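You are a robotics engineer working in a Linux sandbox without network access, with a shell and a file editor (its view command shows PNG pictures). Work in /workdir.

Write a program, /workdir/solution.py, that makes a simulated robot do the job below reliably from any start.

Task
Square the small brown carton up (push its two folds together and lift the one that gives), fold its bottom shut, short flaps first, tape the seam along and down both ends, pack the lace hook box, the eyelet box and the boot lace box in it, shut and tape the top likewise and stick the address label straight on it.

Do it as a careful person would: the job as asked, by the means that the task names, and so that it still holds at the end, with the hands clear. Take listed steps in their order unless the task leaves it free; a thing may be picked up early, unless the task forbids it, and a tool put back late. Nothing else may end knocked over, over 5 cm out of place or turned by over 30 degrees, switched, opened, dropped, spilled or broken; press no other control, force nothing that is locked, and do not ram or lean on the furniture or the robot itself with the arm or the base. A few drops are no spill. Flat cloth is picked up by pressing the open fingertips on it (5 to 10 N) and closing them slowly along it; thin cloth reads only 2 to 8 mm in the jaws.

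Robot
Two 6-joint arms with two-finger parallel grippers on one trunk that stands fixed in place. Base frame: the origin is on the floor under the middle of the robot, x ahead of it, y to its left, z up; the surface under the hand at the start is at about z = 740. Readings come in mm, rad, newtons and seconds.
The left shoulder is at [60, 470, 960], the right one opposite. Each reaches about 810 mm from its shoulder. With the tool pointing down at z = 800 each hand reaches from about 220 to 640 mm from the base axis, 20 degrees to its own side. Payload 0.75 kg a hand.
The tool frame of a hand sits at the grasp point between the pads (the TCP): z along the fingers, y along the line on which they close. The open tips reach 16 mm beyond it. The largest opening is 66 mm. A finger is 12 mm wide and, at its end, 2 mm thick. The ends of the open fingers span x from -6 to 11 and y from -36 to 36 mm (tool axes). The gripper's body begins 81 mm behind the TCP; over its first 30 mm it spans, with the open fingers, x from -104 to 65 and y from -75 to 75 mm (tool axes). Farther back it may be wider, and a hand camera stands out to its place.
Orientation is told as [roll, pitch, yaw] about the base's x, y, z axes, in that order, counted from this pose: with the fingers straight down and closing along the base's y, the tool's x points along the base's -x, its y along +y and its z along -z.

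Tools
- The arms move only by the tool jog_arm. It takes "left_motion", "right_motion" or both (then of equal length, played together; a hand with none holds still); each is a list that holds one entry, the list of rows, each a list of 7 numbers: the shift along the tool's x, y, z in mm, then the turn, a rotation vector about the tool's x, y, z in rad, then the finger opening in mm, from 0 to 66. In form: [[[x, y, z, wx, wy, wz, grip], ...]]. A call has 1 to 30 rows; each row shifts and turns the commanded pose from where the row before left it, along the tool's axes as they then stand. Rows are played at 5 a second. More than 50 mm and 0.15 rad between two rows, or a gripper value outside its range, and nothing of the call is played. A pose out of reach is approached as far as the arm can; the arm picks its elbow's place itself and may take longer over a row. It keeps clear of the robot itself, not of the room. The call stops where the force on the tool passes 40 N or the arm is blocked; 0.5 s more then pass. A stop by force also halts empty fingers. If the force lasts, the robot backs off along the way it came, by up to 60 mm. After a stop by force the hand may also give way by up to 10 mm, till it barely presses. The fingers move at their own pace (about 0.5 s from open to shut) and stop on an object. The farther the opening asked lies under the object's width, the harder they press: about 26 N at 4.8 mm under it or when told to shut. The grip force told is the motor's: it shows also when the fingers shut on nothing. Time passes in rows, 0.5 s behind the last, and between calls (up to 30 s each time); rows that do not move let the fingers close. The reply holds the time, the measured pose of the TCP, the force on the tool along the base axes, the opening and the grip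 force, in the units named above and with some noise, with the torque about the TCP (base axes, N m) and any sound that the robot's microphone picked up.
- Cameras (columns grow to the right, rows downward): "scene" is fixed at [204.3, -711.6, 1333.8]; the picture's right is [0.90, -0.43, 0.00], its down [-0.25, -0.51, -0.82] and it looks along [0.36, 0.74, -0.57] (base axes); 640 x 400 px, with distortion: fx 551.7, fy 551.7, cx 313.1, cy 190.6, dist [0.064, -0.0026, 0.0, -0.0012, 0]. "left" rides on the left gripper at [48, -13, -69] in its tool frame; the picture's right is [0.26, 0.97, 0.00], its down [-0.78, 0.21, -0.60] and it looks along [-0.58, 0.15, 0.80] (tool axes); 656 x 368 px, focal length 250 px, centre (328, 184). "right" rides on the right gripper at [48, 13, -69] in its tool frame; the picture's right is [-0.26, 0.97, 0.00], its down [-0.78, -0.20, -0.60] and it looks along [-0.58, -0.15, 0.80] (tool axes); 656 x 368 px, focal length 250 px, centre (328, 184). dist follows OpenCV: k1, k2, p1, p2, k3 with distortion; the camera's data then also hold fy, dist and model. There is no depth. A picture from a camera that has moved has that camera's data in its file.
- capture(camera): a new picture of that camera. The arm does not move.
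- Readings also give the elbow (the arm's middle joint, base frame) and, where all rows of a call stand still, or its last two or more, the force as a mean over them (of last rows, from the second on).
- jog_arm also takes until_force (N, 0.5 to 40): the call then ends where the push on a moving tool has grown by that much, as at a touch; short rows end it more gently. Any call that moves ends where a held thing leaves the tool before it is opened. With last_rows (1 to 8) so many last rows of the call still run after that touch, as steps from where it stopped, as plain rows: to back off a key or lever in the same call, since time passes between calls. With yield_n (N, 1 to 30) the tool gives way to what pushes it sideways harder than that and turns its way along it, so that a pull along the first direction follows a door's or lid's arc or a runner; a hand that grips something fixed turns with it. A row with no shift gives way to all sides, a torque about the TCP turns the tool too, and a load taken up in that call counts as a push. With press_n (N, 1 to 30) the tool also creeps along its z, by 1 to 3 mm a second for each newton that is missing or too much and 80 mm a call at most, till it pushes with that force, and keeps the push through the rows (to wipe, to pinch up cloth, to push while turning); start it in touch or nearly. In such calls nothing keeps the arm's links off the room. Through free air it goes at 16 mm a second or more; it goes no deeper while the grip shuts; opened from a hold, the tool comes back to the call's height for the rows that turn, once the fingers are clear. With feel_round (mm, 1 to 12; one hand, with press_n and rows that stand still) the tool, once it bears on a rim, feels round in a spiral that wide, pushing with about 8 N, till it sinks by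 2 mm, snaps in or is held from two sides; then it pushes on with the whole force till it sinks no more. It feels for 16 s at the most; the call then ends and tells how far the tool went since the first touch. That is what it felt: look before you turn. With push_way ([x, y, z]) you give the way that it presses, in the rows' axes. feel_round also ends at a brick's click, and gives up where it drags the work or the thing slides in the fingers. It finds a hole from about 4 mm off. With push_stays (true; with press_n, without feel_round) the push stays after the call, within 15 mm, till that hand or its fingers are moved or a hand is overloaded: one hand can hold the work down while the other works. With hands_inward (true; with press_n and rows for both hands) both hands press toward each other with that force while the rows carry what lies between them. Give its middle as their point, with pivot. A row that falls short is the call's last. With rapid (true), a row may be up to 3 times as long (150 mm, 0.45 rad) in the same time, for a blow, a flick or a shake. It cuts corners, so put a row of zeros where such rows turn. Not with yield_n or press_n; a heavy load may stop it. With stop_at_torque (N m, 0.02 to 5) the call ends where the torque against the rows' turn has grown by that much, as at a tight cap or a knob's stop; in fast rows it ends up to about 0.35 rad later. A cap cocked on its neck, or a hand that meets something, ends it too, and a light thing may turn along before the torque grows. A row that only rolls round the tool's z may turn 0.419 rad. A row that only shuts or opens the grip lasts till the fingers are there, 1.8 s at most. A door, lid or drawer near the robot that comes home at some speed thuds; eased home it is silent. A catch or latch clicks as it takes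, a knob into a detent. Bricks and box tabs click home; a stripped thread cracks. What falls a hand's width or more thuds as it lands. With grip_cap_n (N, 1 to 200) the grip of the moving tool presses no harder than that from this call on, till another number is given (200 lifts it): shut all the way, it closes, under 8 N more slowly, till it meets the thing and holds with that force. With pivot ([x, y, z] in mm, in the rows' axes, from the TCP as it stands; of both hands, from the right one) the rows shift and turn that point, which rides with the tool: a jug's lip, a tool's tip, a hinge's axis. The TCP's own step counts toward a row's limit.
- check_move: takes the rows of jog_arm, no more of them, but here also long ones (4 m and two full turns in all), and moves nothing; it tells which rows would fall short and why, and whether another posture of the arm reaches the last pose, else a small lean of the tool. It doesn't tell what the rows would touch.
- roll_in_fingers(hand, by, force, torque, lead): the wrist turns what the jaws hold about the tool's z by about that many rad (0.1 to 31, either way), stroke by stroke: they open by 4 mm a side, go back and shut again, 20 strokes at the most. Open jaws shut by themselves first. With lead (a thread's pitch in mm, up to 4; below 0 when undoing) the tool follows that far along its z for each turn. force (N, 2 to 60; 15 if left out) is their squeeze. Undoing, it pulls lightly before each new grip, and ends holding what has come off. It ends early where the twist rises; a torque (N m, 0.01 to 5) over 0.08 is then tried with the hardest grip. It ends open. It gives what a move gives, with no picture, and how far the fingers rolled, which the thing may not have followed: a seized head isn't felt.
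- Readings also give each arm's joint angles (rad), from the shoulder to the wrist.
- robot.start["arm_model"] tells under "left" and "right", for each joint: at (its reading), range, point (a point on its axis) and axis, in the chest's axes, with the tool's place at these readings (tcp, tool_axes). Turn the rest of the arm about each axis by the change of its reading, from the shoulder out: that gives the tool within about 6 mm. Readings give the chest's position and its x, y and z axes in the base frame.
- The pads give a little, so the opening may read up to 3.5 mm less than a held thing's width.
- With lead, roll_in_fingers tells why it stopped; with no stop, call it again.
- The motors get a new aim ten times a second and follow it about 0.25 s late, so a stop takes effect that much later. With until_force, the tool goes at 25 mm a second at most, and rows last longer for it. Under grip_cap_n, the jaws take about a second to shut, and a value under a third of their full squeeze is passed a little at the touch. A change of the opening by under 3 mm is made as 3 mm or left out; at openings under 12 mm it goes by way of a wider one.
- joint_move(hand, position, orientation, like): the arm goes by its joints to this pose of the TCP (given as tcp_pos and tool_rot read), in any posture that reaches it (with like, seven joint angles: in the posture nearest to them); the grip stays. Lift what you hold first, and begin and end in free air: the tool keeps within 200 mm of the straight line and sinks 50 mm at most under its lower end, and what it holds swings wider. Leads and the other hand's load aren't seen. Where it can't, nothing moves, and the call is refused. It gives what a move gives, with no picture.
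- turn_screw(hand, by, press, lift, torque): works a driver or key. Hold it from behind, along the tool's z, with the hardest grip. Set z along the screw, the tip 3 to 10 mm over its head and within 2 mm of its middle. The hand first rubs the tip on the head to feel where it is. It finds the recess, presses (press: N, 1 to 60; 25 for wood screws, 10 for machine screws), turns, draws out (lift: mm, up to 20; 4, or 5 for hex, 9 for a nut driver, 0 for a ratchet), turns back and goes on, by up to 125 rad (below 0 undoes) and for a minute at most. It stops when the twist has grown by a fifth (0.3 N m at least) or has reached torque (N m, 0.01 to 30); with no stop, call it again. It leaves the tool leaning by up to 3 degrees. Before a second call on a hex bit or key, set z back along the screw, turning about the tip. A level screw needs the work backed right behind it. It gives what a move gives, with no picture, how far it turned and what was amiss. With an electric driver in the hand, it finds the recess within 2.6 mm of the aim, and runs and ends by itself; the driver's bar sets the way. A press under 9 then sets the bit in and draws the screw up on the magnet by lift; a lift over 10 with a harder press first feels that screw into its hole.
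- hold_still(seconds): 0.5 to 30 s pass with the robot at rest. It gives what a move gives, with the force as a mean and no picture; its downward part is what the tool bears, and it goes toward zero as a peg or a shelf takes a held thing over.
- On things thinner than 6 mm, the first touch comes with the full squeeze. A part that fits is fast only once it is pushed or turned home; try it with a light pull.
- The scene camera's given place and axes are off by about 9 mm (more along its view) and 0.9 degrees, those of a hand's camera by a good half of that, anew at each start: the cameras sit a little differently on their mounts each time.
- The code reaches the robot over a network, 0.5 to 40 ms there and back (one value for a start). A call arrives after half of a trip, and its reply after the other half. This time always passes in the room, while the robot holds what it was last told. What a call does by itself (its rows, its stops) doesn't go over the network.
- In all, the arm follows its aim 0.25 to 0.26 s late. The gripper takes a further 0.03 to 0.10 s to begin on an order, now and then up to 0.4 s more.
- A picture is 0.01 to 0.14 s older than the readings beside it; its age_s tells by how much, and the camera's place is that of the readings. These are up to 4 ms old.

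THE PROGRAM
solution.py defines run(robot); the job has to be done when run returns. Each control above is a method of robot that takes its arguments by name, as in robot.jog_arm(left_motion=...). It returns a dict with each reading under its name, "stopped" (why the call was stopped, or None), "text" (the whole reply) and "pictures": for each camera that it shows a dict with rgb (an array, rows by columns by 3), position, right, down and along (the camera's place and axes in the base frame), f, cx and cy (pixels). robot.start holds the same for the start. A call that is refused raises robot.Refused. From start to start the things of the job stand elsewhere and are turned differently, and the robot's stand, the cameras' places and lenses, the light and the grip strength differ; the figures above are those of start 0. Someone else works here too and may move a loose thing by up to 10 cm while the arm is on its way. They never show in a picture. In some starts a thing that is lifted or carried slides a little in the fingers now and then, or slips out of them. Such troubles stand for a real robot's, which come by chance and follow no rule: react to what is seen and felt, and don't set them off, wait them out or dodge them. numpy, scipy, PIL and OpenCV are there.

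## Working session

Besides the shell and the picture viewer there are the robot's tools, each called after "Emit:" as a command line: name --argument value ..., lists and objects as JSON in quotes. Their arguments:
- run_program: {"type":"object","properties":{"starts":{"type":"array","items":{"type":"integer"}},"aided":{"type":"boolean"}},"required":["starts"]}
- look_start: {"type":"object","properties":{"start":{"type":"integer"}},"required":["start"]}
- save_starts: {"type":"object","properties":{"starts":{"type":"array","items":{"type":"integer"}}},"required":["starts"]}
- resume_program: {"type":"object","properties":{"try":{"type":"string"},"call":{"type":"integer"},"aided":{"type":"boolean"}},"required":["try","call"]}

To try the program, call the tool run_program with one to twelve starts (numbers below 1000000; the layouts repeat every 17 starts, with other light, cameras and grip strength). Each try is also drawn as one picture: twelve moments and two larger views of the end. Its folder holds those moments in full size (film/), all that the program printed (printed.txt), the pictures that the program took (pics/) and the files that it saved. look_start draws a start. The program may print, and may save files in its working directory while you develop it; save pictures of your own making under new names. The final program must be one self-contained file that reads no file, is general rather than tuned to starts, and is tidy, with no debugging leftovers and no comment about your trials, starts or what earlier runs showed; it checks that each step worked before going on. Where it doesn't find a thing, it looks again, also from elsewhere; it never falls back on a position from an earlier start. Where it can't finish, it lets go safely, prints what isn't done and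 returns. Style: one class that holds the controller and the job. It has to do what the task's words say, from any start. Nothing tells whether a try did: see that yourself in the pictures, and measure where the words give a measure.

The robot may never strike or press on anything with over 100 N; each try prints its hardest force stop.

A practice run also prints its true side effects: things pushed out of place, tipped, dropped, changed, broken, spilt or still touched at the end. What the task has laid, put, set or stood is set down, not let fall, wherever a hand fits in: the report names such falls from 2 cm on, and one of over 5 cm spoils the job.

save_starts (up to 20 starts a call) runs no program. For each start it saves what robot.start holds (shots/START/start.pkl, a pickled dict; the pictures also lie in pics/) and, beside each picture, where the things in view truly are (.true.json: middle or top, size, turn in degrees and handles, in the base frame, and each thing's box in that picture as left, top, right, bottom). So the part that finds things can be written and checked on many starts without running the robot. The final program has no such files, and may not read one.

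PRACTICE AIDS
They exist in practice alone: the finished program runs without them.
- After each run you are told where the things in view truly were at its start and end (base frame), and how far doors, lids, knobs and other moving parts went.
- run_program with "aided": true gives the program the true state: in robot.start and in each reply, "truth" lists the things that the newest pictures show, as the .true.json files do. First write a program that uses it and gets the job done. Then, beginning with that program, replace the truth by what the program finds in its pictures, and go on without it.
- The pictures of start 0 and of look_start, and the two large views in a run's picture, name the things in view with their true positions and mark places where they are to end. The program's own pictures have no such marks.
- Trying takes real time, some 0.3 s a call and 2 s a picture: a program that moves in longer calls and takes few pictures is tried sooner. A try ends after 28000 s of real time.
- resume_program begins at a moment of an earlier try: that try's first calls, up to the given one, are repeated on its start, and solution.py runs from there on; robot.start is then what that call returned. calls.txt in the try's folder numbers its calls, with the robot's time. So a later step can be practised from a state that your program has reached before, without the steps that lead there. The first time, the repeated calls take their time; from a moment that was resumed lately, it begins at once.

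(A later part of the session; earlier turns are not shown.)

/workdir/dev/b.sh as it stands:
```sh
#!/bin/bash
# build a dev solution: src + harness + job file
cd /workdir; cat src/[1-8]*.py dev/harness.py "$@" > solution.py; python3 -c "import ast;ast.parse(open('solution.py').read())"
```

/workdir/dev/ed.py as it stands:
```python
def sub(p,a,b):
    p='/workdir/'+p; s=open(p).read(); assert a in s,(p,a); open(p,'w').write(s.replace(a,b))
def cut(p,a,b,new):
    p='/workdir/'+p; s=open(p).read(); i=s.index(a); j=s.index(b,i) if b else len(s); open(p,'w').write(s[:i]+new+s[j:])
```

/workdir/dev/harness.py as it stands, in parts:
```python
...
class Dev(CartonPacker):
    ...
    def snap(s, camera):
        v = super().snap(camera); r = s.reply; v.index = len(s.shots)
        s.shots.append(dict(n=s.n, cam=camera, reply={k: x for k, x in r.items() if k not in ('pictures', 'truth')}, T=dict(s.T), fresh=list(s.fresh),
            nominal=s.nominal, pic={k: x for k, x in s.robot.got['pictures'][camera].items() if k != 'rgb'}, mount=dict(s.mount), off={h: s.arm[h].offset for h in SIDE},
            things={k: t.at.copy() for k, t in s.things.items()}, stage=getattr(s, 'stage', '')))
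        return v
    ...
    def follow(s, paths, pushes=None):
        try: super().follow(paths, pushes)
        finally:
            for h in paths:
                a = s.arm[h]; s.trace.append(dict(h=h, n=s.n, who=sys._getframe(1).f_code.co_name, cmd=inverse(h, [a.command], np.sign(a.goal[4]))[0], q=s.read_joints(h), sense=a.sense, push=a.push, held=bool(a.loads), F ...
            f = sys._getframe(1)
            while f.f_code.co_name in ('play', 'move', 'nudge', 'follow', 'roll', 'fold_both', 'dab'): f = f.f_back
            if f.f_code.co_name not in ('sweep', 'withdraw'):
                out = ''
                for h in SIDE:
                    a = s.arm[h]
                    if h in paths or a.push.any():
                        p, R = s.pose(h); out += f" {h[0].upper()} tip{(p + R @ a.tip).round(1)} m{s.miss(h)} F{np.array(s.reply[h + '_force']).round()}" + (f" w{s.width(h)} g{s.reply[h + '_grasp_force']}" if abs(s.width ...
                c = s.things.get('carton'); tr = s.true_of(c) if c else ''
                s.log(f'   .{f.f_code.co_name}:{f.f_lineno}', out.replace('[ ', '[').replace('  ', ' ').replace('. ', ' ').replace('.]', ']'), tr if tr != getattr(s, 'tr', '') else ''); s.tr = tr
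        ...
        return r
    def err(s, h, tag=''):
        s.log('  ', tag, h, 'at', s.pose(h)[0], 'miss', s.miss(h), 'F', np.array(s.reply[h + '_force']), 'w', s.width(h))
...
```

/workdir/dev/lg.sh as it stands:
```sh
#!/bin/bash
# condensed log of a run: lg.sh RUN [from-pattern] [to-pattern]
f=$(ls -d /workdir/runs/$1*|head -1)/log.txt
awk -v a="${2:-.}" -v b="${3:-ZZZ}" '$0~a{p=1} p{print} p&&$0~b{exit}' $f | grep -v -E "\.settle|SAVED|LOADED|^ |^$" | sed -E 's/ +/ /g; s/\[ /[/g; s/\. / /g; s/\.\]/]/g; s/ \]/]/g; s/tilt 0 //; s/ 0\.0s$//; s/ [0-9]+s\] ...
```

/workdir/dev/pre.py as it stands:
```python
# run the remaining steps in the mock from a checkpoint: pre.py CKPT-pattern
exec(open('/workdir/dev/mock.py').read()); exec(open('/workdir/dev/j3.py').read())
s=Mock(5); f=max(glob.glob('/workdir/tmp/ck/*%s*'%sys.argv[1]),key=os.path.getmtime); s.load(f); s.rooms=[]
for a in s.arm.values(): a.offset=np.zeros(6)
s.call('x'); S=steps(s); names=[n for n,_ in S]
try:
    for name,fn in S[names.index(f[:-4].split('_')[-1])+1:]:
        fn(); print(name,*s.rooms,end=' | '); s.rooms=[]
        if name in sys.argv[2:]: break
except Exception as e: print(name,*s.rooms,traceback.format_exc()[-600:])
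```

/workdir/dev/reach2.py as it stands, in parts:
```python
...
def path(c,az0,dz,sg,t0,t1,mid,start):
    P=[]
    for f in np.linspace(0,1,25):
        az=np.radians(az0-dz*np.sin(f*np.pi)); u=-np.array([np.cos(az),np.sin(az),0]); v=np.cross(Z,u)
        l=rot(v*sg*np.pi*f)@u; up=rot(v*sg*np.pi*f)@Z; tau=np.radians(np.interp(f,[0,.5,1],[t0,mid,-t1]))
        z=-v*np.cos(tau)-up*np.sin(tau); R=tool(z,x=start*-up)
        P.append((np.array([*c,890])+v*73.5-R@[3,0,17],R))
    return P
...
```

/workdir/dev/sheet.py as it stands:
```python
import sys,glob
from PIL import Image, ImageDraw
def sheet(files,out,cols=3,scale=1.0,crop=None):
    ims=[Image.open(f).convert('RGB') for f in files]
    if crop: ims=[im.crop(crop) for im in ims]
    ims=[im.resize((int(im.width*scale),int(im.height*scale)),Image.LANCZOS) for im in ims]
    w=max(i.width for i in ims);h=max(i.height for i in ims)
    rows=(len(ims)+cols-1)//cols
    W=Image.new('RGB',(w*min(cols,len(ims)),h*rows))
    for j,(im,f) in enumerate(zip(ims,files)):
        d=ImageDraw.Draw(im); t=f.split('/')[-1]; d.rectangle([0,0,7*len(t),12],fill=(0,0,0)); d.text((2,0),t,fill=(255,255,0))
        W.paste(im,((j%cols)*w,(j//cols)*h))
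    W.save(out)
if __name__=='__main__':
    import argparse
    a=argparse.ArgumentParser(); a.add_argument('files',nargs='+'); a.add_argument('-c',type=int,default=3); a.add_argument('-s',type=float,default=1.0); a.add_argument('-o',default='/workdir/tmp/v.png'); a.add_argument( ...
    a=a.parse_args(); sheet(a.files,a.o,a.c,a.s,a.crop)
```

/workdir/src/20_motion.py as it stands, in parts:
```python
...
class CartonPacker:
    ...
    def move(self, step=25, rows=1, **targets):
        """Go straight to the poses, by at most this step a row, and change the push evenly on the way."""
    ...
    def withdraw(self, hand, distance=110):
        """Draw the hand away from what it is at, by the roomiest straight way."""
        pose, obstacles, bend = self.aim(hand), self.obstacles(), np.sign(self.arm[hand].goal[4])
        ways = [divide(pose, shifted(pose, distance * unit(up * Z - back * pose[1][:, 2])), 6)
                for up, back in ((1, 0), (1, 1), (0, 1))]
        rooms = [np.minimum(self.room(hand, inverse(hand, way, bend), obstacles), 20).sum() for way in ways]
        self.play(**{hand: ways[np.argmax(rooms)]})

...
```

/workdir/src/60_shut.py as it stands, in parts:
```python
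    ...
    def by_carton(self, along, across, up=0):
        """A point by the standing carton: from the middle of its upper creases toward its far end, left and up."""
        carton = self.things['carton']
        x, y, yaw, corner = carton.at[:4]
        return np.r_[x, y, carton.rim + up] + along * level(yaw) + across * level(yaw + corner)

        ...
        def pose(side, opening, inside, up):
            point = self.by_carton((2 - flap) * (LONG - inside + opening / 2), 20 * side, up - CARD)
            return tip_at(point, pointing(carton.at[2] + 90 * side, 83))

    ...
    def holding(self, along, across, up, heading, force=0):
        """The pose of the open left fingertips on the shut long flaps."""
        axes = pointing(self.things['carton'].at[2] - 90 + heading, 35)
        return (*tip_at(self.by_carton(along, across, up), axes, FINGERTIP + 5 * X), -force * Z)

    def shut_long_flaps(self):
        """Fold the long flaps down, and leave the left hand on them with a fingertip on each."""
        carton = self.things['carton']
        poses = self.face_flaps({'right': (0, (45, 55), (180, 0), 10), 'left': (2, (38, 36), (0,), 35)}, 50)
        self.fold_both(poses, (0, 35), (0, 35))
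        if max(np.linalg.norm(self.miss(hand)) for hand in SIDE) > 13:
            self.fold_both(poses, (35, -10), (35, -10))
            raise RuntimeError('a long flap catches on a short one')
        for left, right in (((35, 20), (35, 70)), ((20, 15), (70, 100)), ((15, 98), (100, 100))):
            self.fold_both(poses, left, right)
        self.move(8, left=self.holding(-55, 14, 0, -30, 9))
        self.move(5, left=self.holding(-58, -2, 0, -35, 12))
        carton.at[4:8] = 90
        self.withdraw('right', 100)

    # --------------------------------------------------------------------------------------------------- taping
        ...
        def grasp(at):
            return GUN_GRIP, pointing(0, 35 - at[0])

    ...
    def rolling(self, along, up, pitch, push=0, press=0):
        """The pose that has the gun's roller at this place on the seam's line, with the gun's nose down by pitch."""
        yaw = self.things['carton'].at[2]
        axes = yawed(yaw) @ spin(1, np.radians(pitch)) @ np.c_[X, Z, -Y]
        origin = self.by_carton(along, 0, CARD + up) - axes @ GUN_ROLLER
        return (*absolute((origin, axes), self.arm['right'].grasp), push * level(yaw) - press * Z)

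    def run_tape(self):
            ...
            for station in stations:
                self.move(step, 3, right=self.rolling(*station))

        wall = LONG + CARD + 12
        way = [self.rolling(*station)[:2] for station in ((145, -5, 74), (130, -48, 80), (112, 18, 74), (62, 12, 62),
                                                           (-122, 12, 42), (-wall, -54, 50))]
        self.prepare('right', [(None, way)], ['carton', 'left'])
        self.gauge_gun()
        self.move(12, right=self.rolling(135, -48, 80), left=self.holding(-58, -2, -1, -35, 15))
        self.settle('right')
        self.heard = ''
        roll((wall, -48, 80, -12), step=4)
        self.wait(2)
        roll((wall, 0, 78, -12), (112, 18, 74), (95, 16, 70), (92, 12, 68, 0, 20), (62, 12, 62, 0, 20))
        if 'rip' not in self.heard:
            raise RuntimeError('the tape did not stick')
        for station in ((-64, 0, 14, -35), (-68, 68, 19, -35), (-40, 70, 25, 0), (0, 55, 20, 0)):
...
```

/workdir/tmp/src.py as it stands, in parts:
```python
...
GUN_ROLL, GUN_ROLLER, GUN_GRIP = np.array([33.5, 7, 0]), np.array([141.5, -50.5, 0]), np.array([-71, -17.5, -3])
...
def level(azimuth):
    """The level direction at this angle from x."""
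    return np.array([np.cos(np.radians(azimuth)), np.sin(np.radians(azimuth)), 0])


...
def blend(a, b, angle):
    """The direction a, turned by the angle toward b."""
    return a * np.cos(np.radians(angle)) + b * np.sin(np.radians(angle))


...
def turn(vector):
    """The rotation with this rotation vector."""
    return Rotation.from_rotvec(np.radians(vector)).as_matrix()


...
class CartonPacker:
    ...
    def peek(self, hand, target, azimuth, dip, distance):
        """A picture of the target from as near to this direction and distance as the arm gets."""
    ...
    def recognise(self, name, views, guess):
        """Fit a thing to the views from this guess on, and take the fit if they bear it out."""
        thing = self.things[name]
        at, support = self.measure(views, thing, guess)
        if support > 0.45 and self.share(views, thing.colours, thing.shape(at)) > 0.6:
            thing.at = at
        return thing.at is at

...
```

```bash
cd /workdir; W=250 dev/lg.sh 074 "run_tape|align"
```

```text
[298] align [3] [3.9] sup 0.31 [500.0, -104.0, 1062.0]
[299] .run_tape:1366 L tip[319.4 -219.6 916.5] m[-0.5 0.5 2.4] F[5 -7 18] R tip[479.9 -108.3 868.3] m[-0.6 1.7 1.8] F[-21 -11 -14] w21.7 g33.1 TRUE [378.7 -197.7 861] -147.0 tilt 90 W 87.7 {leftB: 92, frontB: 90, backB: 90, rightB: 92, backT: 11}
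[303] .run_tape:1369 L tip[319.4 -219.6 916.3] m[-0.4 0.6 2.3] F[2 -4 18] R tip[449.1 -130.3 860.2] m[-15 -9.6 -6.3] F[26 15 4] w22.6 g33.2 
[304] .wait 49.8 22.5 33.0 TRUE [378.8 -197.6 861] -147.0 tilt 90 W 87.8 {leftB: 92, frontB: 90, backB: 90, rightB: 92, backT: 11}
[305] .run_tape:1371 L tip[317.9 -220 916.7] m[-1.9 0.1 2.6] F[1 -3 17] R tip[445.7 -129.9 909.5] m[-18.5 -9.3 -5] F[-14 -8 -16] w22.5 g33.1 TRUE [377.9 -198.5 862] -147.0 tilt 90 W 87.9 {leftB: 92, frontB: 90, backB: 90, rightB: 92, backT: 11}
[306] .run_tape:1371 L tip[318.5 -219.9 916.5] m[-1.4 0.3 2.4] F[2 -2 18] R tip[460 -122.1 929.5] m[-1.2 0.4 -3] F[20 11 7] w21.7 g32.9 TRUE [378.9 -197.5 861] -147.0 tilt 90 W 87.9 {leftB: 92, frontB: 90, backB: 90, rightB: 92, backT: 11}
[307] .run_tape:1371 L tip[318.5 -219.8 916.5] m[-1.3 0.3 2.4] F[1 0 18] R tip[445.7 -132.1 927.5] m[-1.3 -0.2 -3] F[16 9 4] w21.7 g33.0 
[308] .run_tape:1371 L tip[318.5 -219.8 916.3] m[-1.4 0.4 2.2] F[1 -1 18] R tip[441.4 -136.9 923.3] m[-3 -3.4 -3.2] F[8 6 16] w21.8 g32.7 TRUE [378.9 -198.5 861] -147.0 tilt 90 W 87.9 {leftB: 96, frontB: 91, backB: 90, rightB: 93, backT: 12}
[309] .run_tape:1371 L tip[307.5 -223.8 916.1] m[-12.3 -3.6 2] F[2 -12 17] R tip[416 -154.7 917.3] m[-3.3 -4.7 -9.2] F[12 8 13] w22.7 g33.2 TRUE [378 -196.5 861] -147.0 tilt 90 W 88.0 {leftB: 98, frontB: 91, backB: 90, rightB: 93, backT: 10}
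[309] EXC Traceback (most recent call last):
RuntimeError: the tape did not stick
[309] END real 73
```

```bash
cd /workdir; cat dev/gun.py | cut -c1-250; cat dev/e19.py dev/e20.py dev/e21.py | cut -c1-250; cut -c1-200 runs/042*/printed.txt; grep -n "== tape1" -A32 runs/074*/log.txt | grep -E "shut_long|fetch" | cut -c1-230
```

```text
def gunframe(s):
    g=s.T['red tape gun']; return np.array(g['centre'],float),rz(np.radians(g['yaw']))
TT=np.radians(55); GR=tool([np.sin(TT),0,-np.cos(TT)],y=[0,1,0]); GP=np.array([-71,-17.5,-3.])
ROLLER=np.array([141.5,-50.5,0.])
def gunpose(c,G): return c+G@GP,G@GR
def atroller(p,G): return gunpose(np.asarray(p)-G@ROLLER,G)
def att(m,phi):
    # m: horizontal travel direction; phi: nose-down angle (deg)
    m=unit(m); f=np.radians(phi); gx=-m*np.cos(f)-Z*np.sin(f); gy=-m*np.sin(f)+Z*np.cos(f); return np.c_[gx,gy,np.cross(gx,gy)]
def gt(s): g=s.T['red tape gun']; print('    gun',g['centre'],g['yaw'],g['tilt'],g['size'],g.get('handles'))
def lookat(s,h,at,frm,x=(0,0,-1),up=0.25):
    z=unit(np.subtract(at,frm)); R=tool(z,x=x)@ry(0.63-up)
    for back in range(0,400,10):
        p=np.array(frm)-back*z-R@[48,13*SG[h],-69]; q=ik(h,p,R,s.goal[h])
        if q is not None and q[2]>0.6: break
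    s.swing(**{h:(p,R)})
def pickgun(s):
    for i in range(3):
        c,G=gunframe(s); p,R=gunpose(c,G); s.swing(right=(p+[-30,0,70],R),grip=dict(right=54),near=np.array([0,0,0,0,-1,0])); s.cap('right')
        if np.linalg.norm(gunframe(s)[0]-c)<3: break
    s.move(right=(p-G[:,0]*18+Z*10,R)); s.settle('right'); s.move(right=(p,R),step=10); s.settle('right'); s.err('right'); s.cap('right'); gt(s)
    s.fingers(right=0); s.err('right'); print(s.last['right_grasp_force'])
    s.move(right=(p+Z*100,R),step=15); s.err('right'); s.cap('right','scene'); gt(s)
from scipy.optimize import least_squares
def gtrue(s,G0=None):
    g=s.T['red tape gun']; c=np.array(g['centre'],float); d=np.array(g['handles'][0])-c; G0=s.pose('right')[1]@GR.T if G0 is None else G0
    def f(w):
        G=rot(w)@G0; y=np.radians(g['yaw'])
        return np.r_[(G@[-93.4,-17.5,0]-d)/.5,(np.degrees(np.arccos(G[2,2]))-g['tilt'])/.3,(G[1,0]*np.cos(y)-G[0,0]*np.sin(y))/(.005*np.hypot(G[0,0],G[1,0])+1e-3)]
    return c,rot(least_squares(f,np.zeros(3)).x)@G0
def regrasp(s):
    global GR,GP
    c,G=gtrue(s); p,R=s.pose('right'); old=GR; GR=G.T@R; GP=G.T@(p-c); s.inhand=(GR,GP); print('in hand',GP,np.degrees(rv(GR@old.T)))
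def loadgrasp(s):
    global GR,GP
    GR,GP=s.inhand
def putgun(s,c,G):
    p,R=gunpose(c,G); q=ik('right',p+Z*170,R,np.array([0,0,0,0,-1,0])); s.swingq(right=q)
    s.move(right=(p+Z*15,R)); s.settle('right'); s.move(right=(p,R),step=5); s.fingers(right=54); s.move(right=(p-G[:,0]*18+Z*10,R),step=10); s.move(right=(p+[-30,0,110],R)); s.cap('right'); gt(s)
def job(robot,box):
    s=C(robot,state='/workdir/runs/038_start5/a.pkl'); box.append(s)
    s.cap('scene'); regrasp(s); b=Up(s); m=b.u; B=np.c_[b.u,b.v,Z]; s.at['right']=GR.T@(ROLLER-GP)
    def at(a,z,f,fu=0,fz=0): return (*atroller(b.P(a,0,3.5+z),att(m,f)),b.u*fu-Z*fz)
    def look(t):
        s.cap('scene'); c,G=gtrue(s); n=Up(s)
        print(t,s.n,'roller',B.T@(c+G@ROLLER-n.P(0,0,3.5)),'axis',np.degrees(B.T@G[:,2])[[0,2]],'phi',round(np.degrees(np.arcsin(-G[2,0]))),'e',B.T@(s.pose('right')[0]-s.aim('right')[0]),'F',B.T@s.last['right_force'],'box',B.T@(n.c-b.c),round(s.T['fr
    s.move(right=at(-130,-48,80),left=(*twotips(b,58,2,-1,40,-35),-Z*15)); s.settle('right'); look('off')
    s.move(right=at(-115.5,-48,80,12),step=4); s.call('hold_still',seconds=2); look('press')
    s.move(right=at(-115.5,0,78,12),step=6); look('up'); s.save('a')
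    s.play({'right':[at(-103.5-12*np.cos(t),12*np.sin(t),78-6*t,12*np.cos(t),25*np.sin(t)) for t in np.radians([20,45,70,90])]}); look('corner')
    s.move(right=at(-62,12,62,0,25),step=5); look('top'); s.save('b')
    s.move(right=at(-62,60,62),step=8); look('lift')
def job(robot,box):
    s=C(robot,5); box.append(s); s.lenient=True
    for p,r,w in (([330,-420],(0,0,0),0),([420,-400],(0,-40,0),0),([380,-420],(35,-20,0),0),([380,-400],(-35,-10,0),0),([330,-410],(30,0,0),66),([340,-400],(-25,-35,0),66)):
        R=deg(*r); tips=[R@[x,y,17] for x in (-2,8) for y in (-w/2-2.5,w/2+2.5)]; t=min(tips,key=lambda t:t[2]); p=np.array([*p,740])-t
        s.swing(right=(p+Z*50,R),grip=dict(right=w)); s.move(right=(p+Z*6,R)); s.settle('right')
        for z in (2,-3,-7,-11,-15): s.move(right=(p+Z*z,R)); s.call('hold_still',seconds=0.6); s.log[-1][2]['tip']=t; s.log[-1][2]['goal']=s.goal['right']-s.off['right']
        s.move(right=(p+Z*60,R))
def job(robot,box):
    s=C(robot,state='/workdir/runs/043_start5/a.pkl'); box.append(s)
    loadgrasp(s); s.at['right']=GR.T@(ROLLER-GP); b=Up(s); m=b.u; B=np.c_[b.u,b.v,Z]
    def at(a,z,f,fu=0,fz=0): return (*atroller(b.P(a,0,3.5+z),att(m,f)),b.u*fu-Z*fz)
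    def look(t):
        s.cap('scene'); c,G=gtrue(s); n=Up(s)
        print(t,s.n,'roller',B.T@(c+G@ROLLER-n.P(0,0,3.5)),'axis',np.degrees(B.T@G[:,2])[[0,2]],'phi',round(np.degrees(np.arcsin(-G[2,0]))),'e',B.T@(s.pose('right')[0]-s.aim('right')[0]),'F',B.T@s.last['right_force'],'box',B.T@(n.c-b.c),round(s.T['fr
    p,R=s.aim('left'); s.move(left=(p+Z*15+b.u*10,R),step=10); s.move(left=(p+Z*20+b.u*10-b.v*70,R)); s.move(left=twotips(b,40,-70,25,40,0)); look('left up')
    s.move(left=twotips(b,0,-55,20,35,0),step=15); s.move(left=(*twotips(b,0,-55,0,35,0),-Z*10),step=6); look('side'); s.cap('left')
    s.move(right=at(20,12,55,0,20),step=8); look('top'); s.cap('left'); s.move(right=at(92,12,46,0,20),step=8); look('end'); s.cap('left'); s.save('b')
    s.move(right=at(95,12,46),least=3); s.move(right=at(122,12,42),step=6); s.move(right=at(122,-8,42),step=6); s.move(right=at(115.5,-12,42,-10),least=3); look('corner')
    s.move(right=at(115.5,-50,42,-10),step=6); look('down'); s.cap('left'); s.save('c'); print([k for k in s.T if 'flap' not in k])
in hand [-70.  -17.6  -3. ] [ 1.3 -5.3  0.1]
off 188 roller [-130.1   -0.1  -46.7] axis [-0.2 -0.1] phi 80 e [0.7 0.7 1.1] F [-3.4  1.  -8.8] box [0. 0. 0.] 90 90
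  !! 189 ['heard: rip']
press 191 roller [-117.     1.6  -50.4] axis [2.7 0. ] phi 80 e [ 4.9 -0.6 -2.7] F [-25.4   1.    0. ] box [ 7.9 -2.5  0. ] 90 90
  !! 192 ['heard: rip, rip']
up 193 roller [-114.     0.9   -0.3] axis [0.4 0.1] phi 78 e [ 7.8 -2.6 -0.2] F [-5.4  0.3 -9.3] box [ 7.9 -2.5  0. ] 90 90
SAVED a call 193
  !! 194 ['heard: rip']
corner 195 roller [-115.7   13.4  -20.6] axis [0.4 1. ] phi 68 e [ -3.2   5.7 -31.5] F [-21.6  -0.7   1.4] box [ 7.9 -2.5  1. ] 90 90
top 197 roller [-111.7   16.1  -10.1] axis [-2.1  3. ] phi 58 e [ -2.    6.4 -23.1] F [-27.2  -1.    1.4] box [33.4 -0.4  4. ] 90 90
SAVED b call 197
lift 199 roller [-100.4    3.2   51.6] axis [ 0.5 -0.1] phi 63 e [-0.6  2.2 -5.5] F [ -0.3   0.7 -11.3] box [38.4  1.4  0. ] 90 90
10-[279 594s]    .shut_long_flaps:1281  L tip[315.8 -162.8 961.1] m[-1.5 1  7 ] F[-9 23 -2] R tip[402.9 -226.3 956 ] m[5.7 -8.1 1.3] F[16 -2 3] TRUE [ 370.2 -187.   861. ] -147.0 tilt 90 W 87.2 {'leftB': 92, 'frontB': 29, 'backB':
11-[280 596s]    .shut_long_flaps:1286  L tip[309.4 -151.9 964.8] m[-0.7 1.1 4.3] F[ 5 -18 -0] R tip[389.9 -205.3 938.2] m[2.9 -2.7 6 ] F[12 -0 7] TRUE [ 369.4 -184.8  861. ] -147.0 tilt 90 W 87.4 {'leftB': 92, 'frontB': 19, 'back
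12-[281 598s]    .shut_long_flaps:1286  L tip[306.8 -149.9 966.3] m[-0.8 -0.9 4.5] F[ 6 -18 -1] R tip[386.3 -199.3 915 ] m[1.5 -0.1 5.2] F[2 -1 15] w50.6 g0.8 TRUE [ 369.5 -184.8  861. ] -147.0 tilt 90 W 87.5 {'leftB': 92, 'frontB
13-[282 602s]    .shut_long_flaps:1286  L tip[329.2 -185.3 930.7] m[-0.1 -3 18.4] F[-0 -4 10] R tip[386.8 -199.8 914.9] m[2 -0.6 5.2] F[2 -4 15] w50.7 g1.3 TRUE [ 370.5 -185.8  861. ] -147.0 tilt 90 W 87.5 {'leftB': 92, 'frontB': 
14-[283 604s]    .shut_long_flaps:1287  L tip[313.8 -204.3 917.2] m[-0.8 0.3 2.1] F[-8 14 9] TRUE [ 369.5 -184.8  861. ] -147.0 tilt 90 W 87.5 {'leftB': 92, 'frontB': 90, 'backB': 90, 'rightB': 92}
15-[284 605s]    .shut_long_flaps:1288  L tip[318.4 -217.7 916.2] m[-1.5 2.5 1.1] F[-12 22 12] w49.4 g0.0 TRUE [ 376.5 -195.8  861. ] -147.0 tilt 90 W 87.5 {'leftB': 92, 'frontB': 90, 'backB': 90, 'rightB': 93, 'backT': 11}
18-[290 614s]    .fetch_gun:1323  L tip[319.1 -218.8 916.6] m[-0.7 1.4 1.5] F[-5 10 13] R tip[392.4 -549.6 763.6] m[0.2 -1.1 -0.2] F[-3 0 8] TRUE [ 377.6 -196.7  861. ] -147.0 tilt 90 W 87.6 {'leftB': 92, 'frontB': 90, 'backB': 90
19-[291 615s]    .fetch_gun:1325  L tip[319 -218.8 916.6] m[-0.8 1.4 1.5] F[-5 10 12] R tip[409.9 -551.2 753.6] m[-0.1 -0 -0.2] F[-6 -1 7] 
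21-[293 619s]    .fetch_gun:1330  L tip[318.9 -219.1 916.6] m[-0.9 1.1 1.5] F[-5 9 13] R tip[410.2 -549.9 842.8] m[0.1 1.3 -1 ] F[ 8 -2 -17] w21.7 g32.8 
```

```bash
cd /workdir; ls runs/074*/film runs/042*/pics | tr '\n' ' '; python3 dev/sheet.py $(ls runs/074*/film/* | tail -2) $(ls runs/042*/pics/*scene.png | tail -6 | head -4) -c 3 -s 1.3 --crop 130 0 450 330
```

```text
runs/042_start5/pics: 231_scene.json 231_scene.png 233_scene.json 233_scene.png 236_scene.json 236_scene.png 238_scene.json 238_scene.png 240_scene.json 240_scene.png 242_scene.json 242_scene.png 244_scene.json 244_scene.png  runs/074_start5/film: 00_426s.png 01_462s.png 02_487s.png 03_487s.png 04_516s.png 05_544s.png 06_574s.png 07_579s.png 08_610s.png 09_610s.png 10_642s.png 11_651s.png 
```

View /workdir/tmp/v.png

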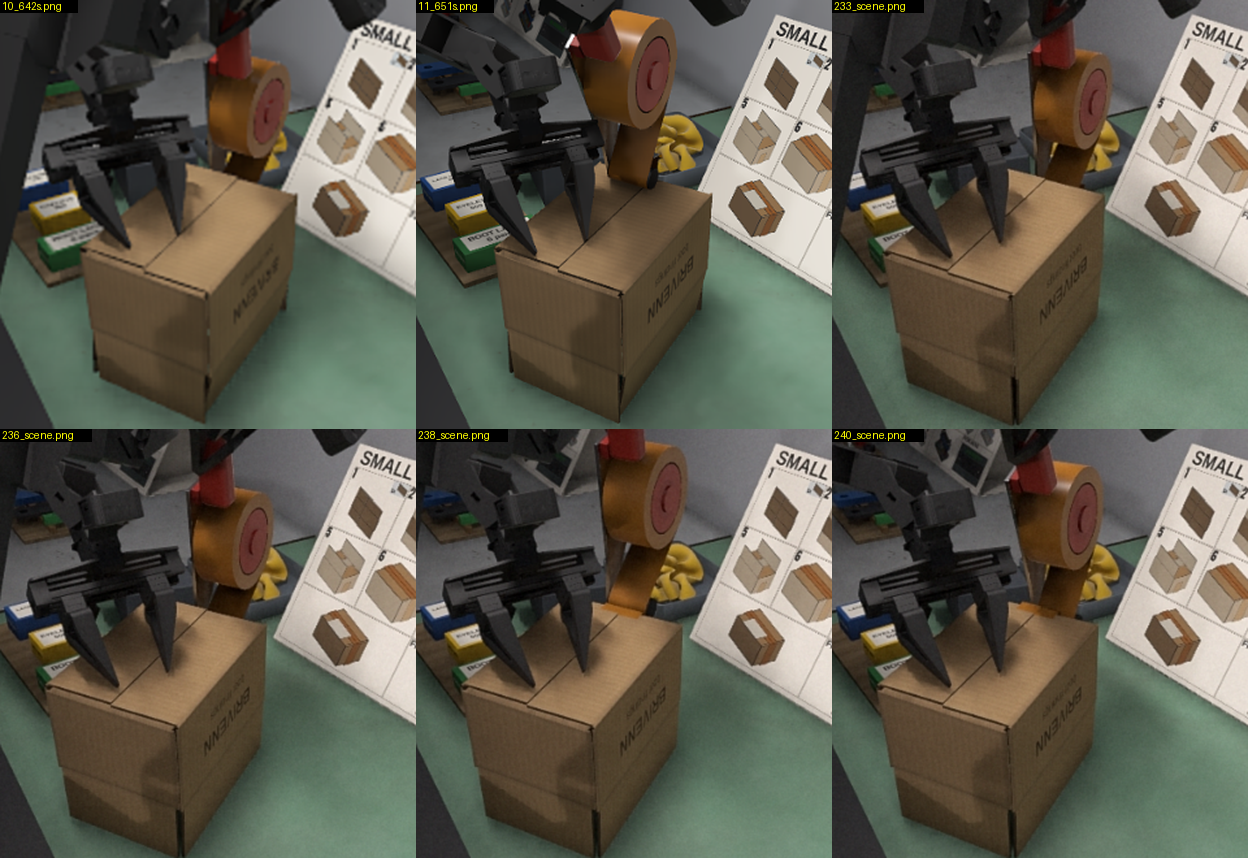

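```bash
cd /workdir; python3 - <<'E'
import sys; sys.path.insert(0,'dev')
from ed import *
sub('src/60_shut.py',"""        self.move(8, left=self.holding(-55, 14, 0, -30, 9))
        self.move(5, left=self.holding(-58, -2, 0, -35, 12))
        carton.at[4:8] = 90
        self.withdraw('right', 100)
""","""        self.move(8, left=self.holding(-55, 14, 0, -30))
        self.move(5, left=self.holding(-58, -2, 0, -35))
        self.move(5, 4, left=self.holding(-58, -2, 0, -35, 15))
        carton.at[4:8] = 90
        self.withdraw('right', 100)
        views = [self.peek('right', self.by_carton(0, 0, -40), carton.at[2] + 45, 45, 330), self.snap('scene')]
        if not self.recognise('carton', views, carton.at) or min(carton.at[[4, 6]]) < 75:
            raise RuntimeError('the long flaps are not held shut')
""")
sub('src/60_shut.py',"right=self.rolling(135, -48, 80), left=self.holding(-58, -2, -1, -35, 15))","right=self.rolling(135, -48, 80))")
sub('dev/harness.py',"                c = s.things.get('carton'); tr =","""                if s.arm['right'].held and s.arm['right'].held[0] == 'tape gun' and 'red tape gun' in s.fresh and 'carton' in s.things: out += s.roller()
                c = s.things.get('carton'); tr =""")
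sub('dev/harness.py',"    def err(s, h, tag=''):","""    def roller(s):
        g = s.T['red tape gun']; c = np.array(g['centre'], float); d = np.array(g['handles'][0]) - c; G0 = s.pose('right')[1] @ s.arm['right'].grasp[1].T
        def f(w):
            G = turn(w) @ G0; y = np.radians(g['yaw'])
            return np.r_[(G @ [-93.4, -17.5, 0] - d) / .5, (np.degrees(np.arccos(G[2, 2])) - g['tilt']) / .3, (G[1, 0] * np.cos(y) - G[0, 0] * np.sin(y)) / (.005 * np.hypot(G[0, 0], G[1, 0]) + 1e-3)]
        w = least_squares(f, np.zeros(3)).x; G = turn(w) @ G0; t = s.T['small brown carton']; u = level(t['yaw']); v = np.cross(Z, u) * (1 if t['centre'][2] > 830 else -1)
        m = np.array(t['centre'], float) + v * 1.75 + blend(u, v, s.T['left wall']['now']) * 70 + Z * 53.5; far = u * np.sign(u @ level(s.things['carton'].at[2])); B = np.c_[far, np.cross(Z, far), Z]
        return f" ROLLER{(c + G @ GUN_ROLLER - m) @ B} turned{w @ G0} axle{np.degrees(G[:, 2] @ B)[[0, 2]]}"
    def err(s, h, tag=''):""")
E
dev/b.sh dev/j3.py; python3 dev/pre.py shift1
```

```text
    a1 = _asarray_validated(a, check_finite=check_finite)
    a = toarray(a)
    raise ValueError(
        "array must not contain infs or NaNs")
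ValueError: array must not contain infs or NaNs
/workdir/tmp/src.py:1700: RuntimeWarning: invalid value encountered in arccos
  return np.r_[(G @ [-93.4, -17.5, 0] - d) / .5, (np.degrees(np.arccos(G[2, 2])) - g['tilt']) / .3, (G[1, 0] * np.cos(y) - G[0, 0] * np.sin(y)) / (.005 * np.hypot(G[0, 0], G[1, 0]) + 1e-3)]
```

Emit:
resume_program --try "073_start5" --call 268 --aided true

```text
start 5: the program ran to its end; ended at 917 s after 211 calls; force stops 0; side effects: none; picture: runs/075_start5/film.png
truly, at the start (base frame, mm): small brown carton middle [405.0, -157.0, 742.0], turned -93.0 degrees; lace hook box middle [316.0, 203.0, 766.0], turned -86.0 degrees; small brown carton inside top [361.0, -155.0, 813.0], turned -93.0 degrees; eyelet box middle [321.0, 117.0, 765.0], turned -86.0 degrees; boot lace box middle [327.0, 33.0, 764.0], turned -86.0 degrees; address label middle [461.0, 171.0, 815.0], turned -101.0 degrees; small brown carton back wall middle [398.0, -297.0, 751.0], turned to 178.0 degrees (shut 90.0, open 0.0); small brown carton left wall middle [407.0, -127.0, 748.0], turned to 2.0 degrees (shut 90.0, open 0.0); small brown carton left bottom flap middle [325.0, -122.0, 748.0], turned to 0.0 degrees (shut 90.0, open 0.0); small brown carton front bottom flap middle [319.0, -152.0, 742.0], turned to 0.0 degrees (shut 90.0, open 0.0); small brown carton back bottom flap middle [312.0, -292.0, 751.0], turned to 0.0 degrees (shut 90.0, open 0.0); small brown carton right wall middle [396.0, -327.0, 744.0], turned to 2.0 degrees (shut 90.0, open 0.0); small brown carton right bottom flap middle [314.0, -322.0, 744.0], turned to -0.0 degrees (shut 90.0, open 0.0); small brown carton left top flap middle [489.0, -131.0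, 748.0], turned to 0.0 degrees (shut 90.0, open 0.0); small brown carton front top flap middle [492.0, -162.0, 742.0], turned to 0.0 degrees (shut 90.0, open 0.0); small brown carton back top flap middle [484.0, -301.0, 751.0], turned to 0.0 degrees (shut 90.0, open 0.0)
truly, at the end (base frame, mm): small brown carton middle [303.0, -146.0, 792.0], turned 52.0 degrees; eyelet box middle [466.0, -6.0, 756.0], turned -90.0 degrees; boot lace box middle [327.0, 33.0, 764.0], turned -86.0 degrees; address label middle [461.0, 171.0, 815.0], turned -101.0 degrees; small brown carton right top flap middle [424.0, -107.0, 875.0], turned to 0.2 degrees (shut 90.0, open 0.0); small brown carton right wall middle [424.0, -107.0, 792.0], turned to 87.2 degrees (shut 90.0, open 0.0); small brown carton right bottom flap middle [403.0, -136.0, 746.0], turned to 90.0 degrees (shut 90.0, open 0.0); label feeder middle [486.0, 167.0, 777.0], turned -101.0 degrees; small brown carton front top flap middle [302.0, -146.0, 879.0], turned to -0.4 degrees (shut 90.0, open 0.0); goods board middle [321.0, 119.0, 744.0], turned -86.0 degrees; small brown carton back top flap middle [420.0, -228.0, 879.0], turned to 1.1 degrees (shut 90.0, open 0.0); small brown carton back wall middle [420.0, -229.0, 792.0], turned to 92.8 degrees (shut 90.0, open 0.0); small brown carton back bottom flap middle [392.0, -207.0, 742.0], turned to 90.0 degrees (shut 90.0, open 0.0); rag tray middle [673.0, 165.0, 757.0], turned -90.0 degrees; polishing cloth middle [671.0, 188.0, 761.0], its own corners [[624.0, 144.0, 745.0], [671.0, 98.0, 745.0], [729.0, 233.0, 745.0], [609.0, 202.0, 752.0]], 22% lying open; small brown carton left top flap middle [299.0, -268.0, 875.0], turned to -0.0 degrees (shut 90.0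, open 0.0)
truly, parts that move: small brown carton back wall turns from 90 (shut) to 0 (open) degrees: 178 at the start, 92.6 to 178 on the way, 92.8 at the end; small brown carton left wall turns from 90 (shut) to 0 (open) degrees: 2 at the start, 2 to 87.4 on the way, 87.2 at the end; small brown carton left bottom flap turns from 90 (shut) to 0 (open) degrees: 0 at the start, 0 to 92.4 on the way, 89.9 at the end; small brown carton front bottom flap turns from 90 (shut) to 0 (open) degrees: 0 at the start, 0 to 90.4 on the way, 90.3 at the end; small brown carton back bottom flap turns from 90 (shut) to 0 (open) degrees: 0 at the start, -4.6 to 90.4 on the way, 90 at the end; small brown carton right wall turns from 90 (shut) to 0 (open) degrees: 2 at the start, 2 to 87.4 on the way, 87.2 at the end; small brown carton right bottom flap turns from 90 (shut) to 0 (open) degrees: -0 at the start, -0 to 92.1 on the way, 90 at the end; small brown carton left top flap turns from 90 (shut) to 0 (open) degrees: 0 at the start, 0 to 0 on the way, -0 at the end
EXC    raise RuntimeError(f'the {name} does not stay in its place')
RuntimeError: the eyelet box does not stay in its place
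```

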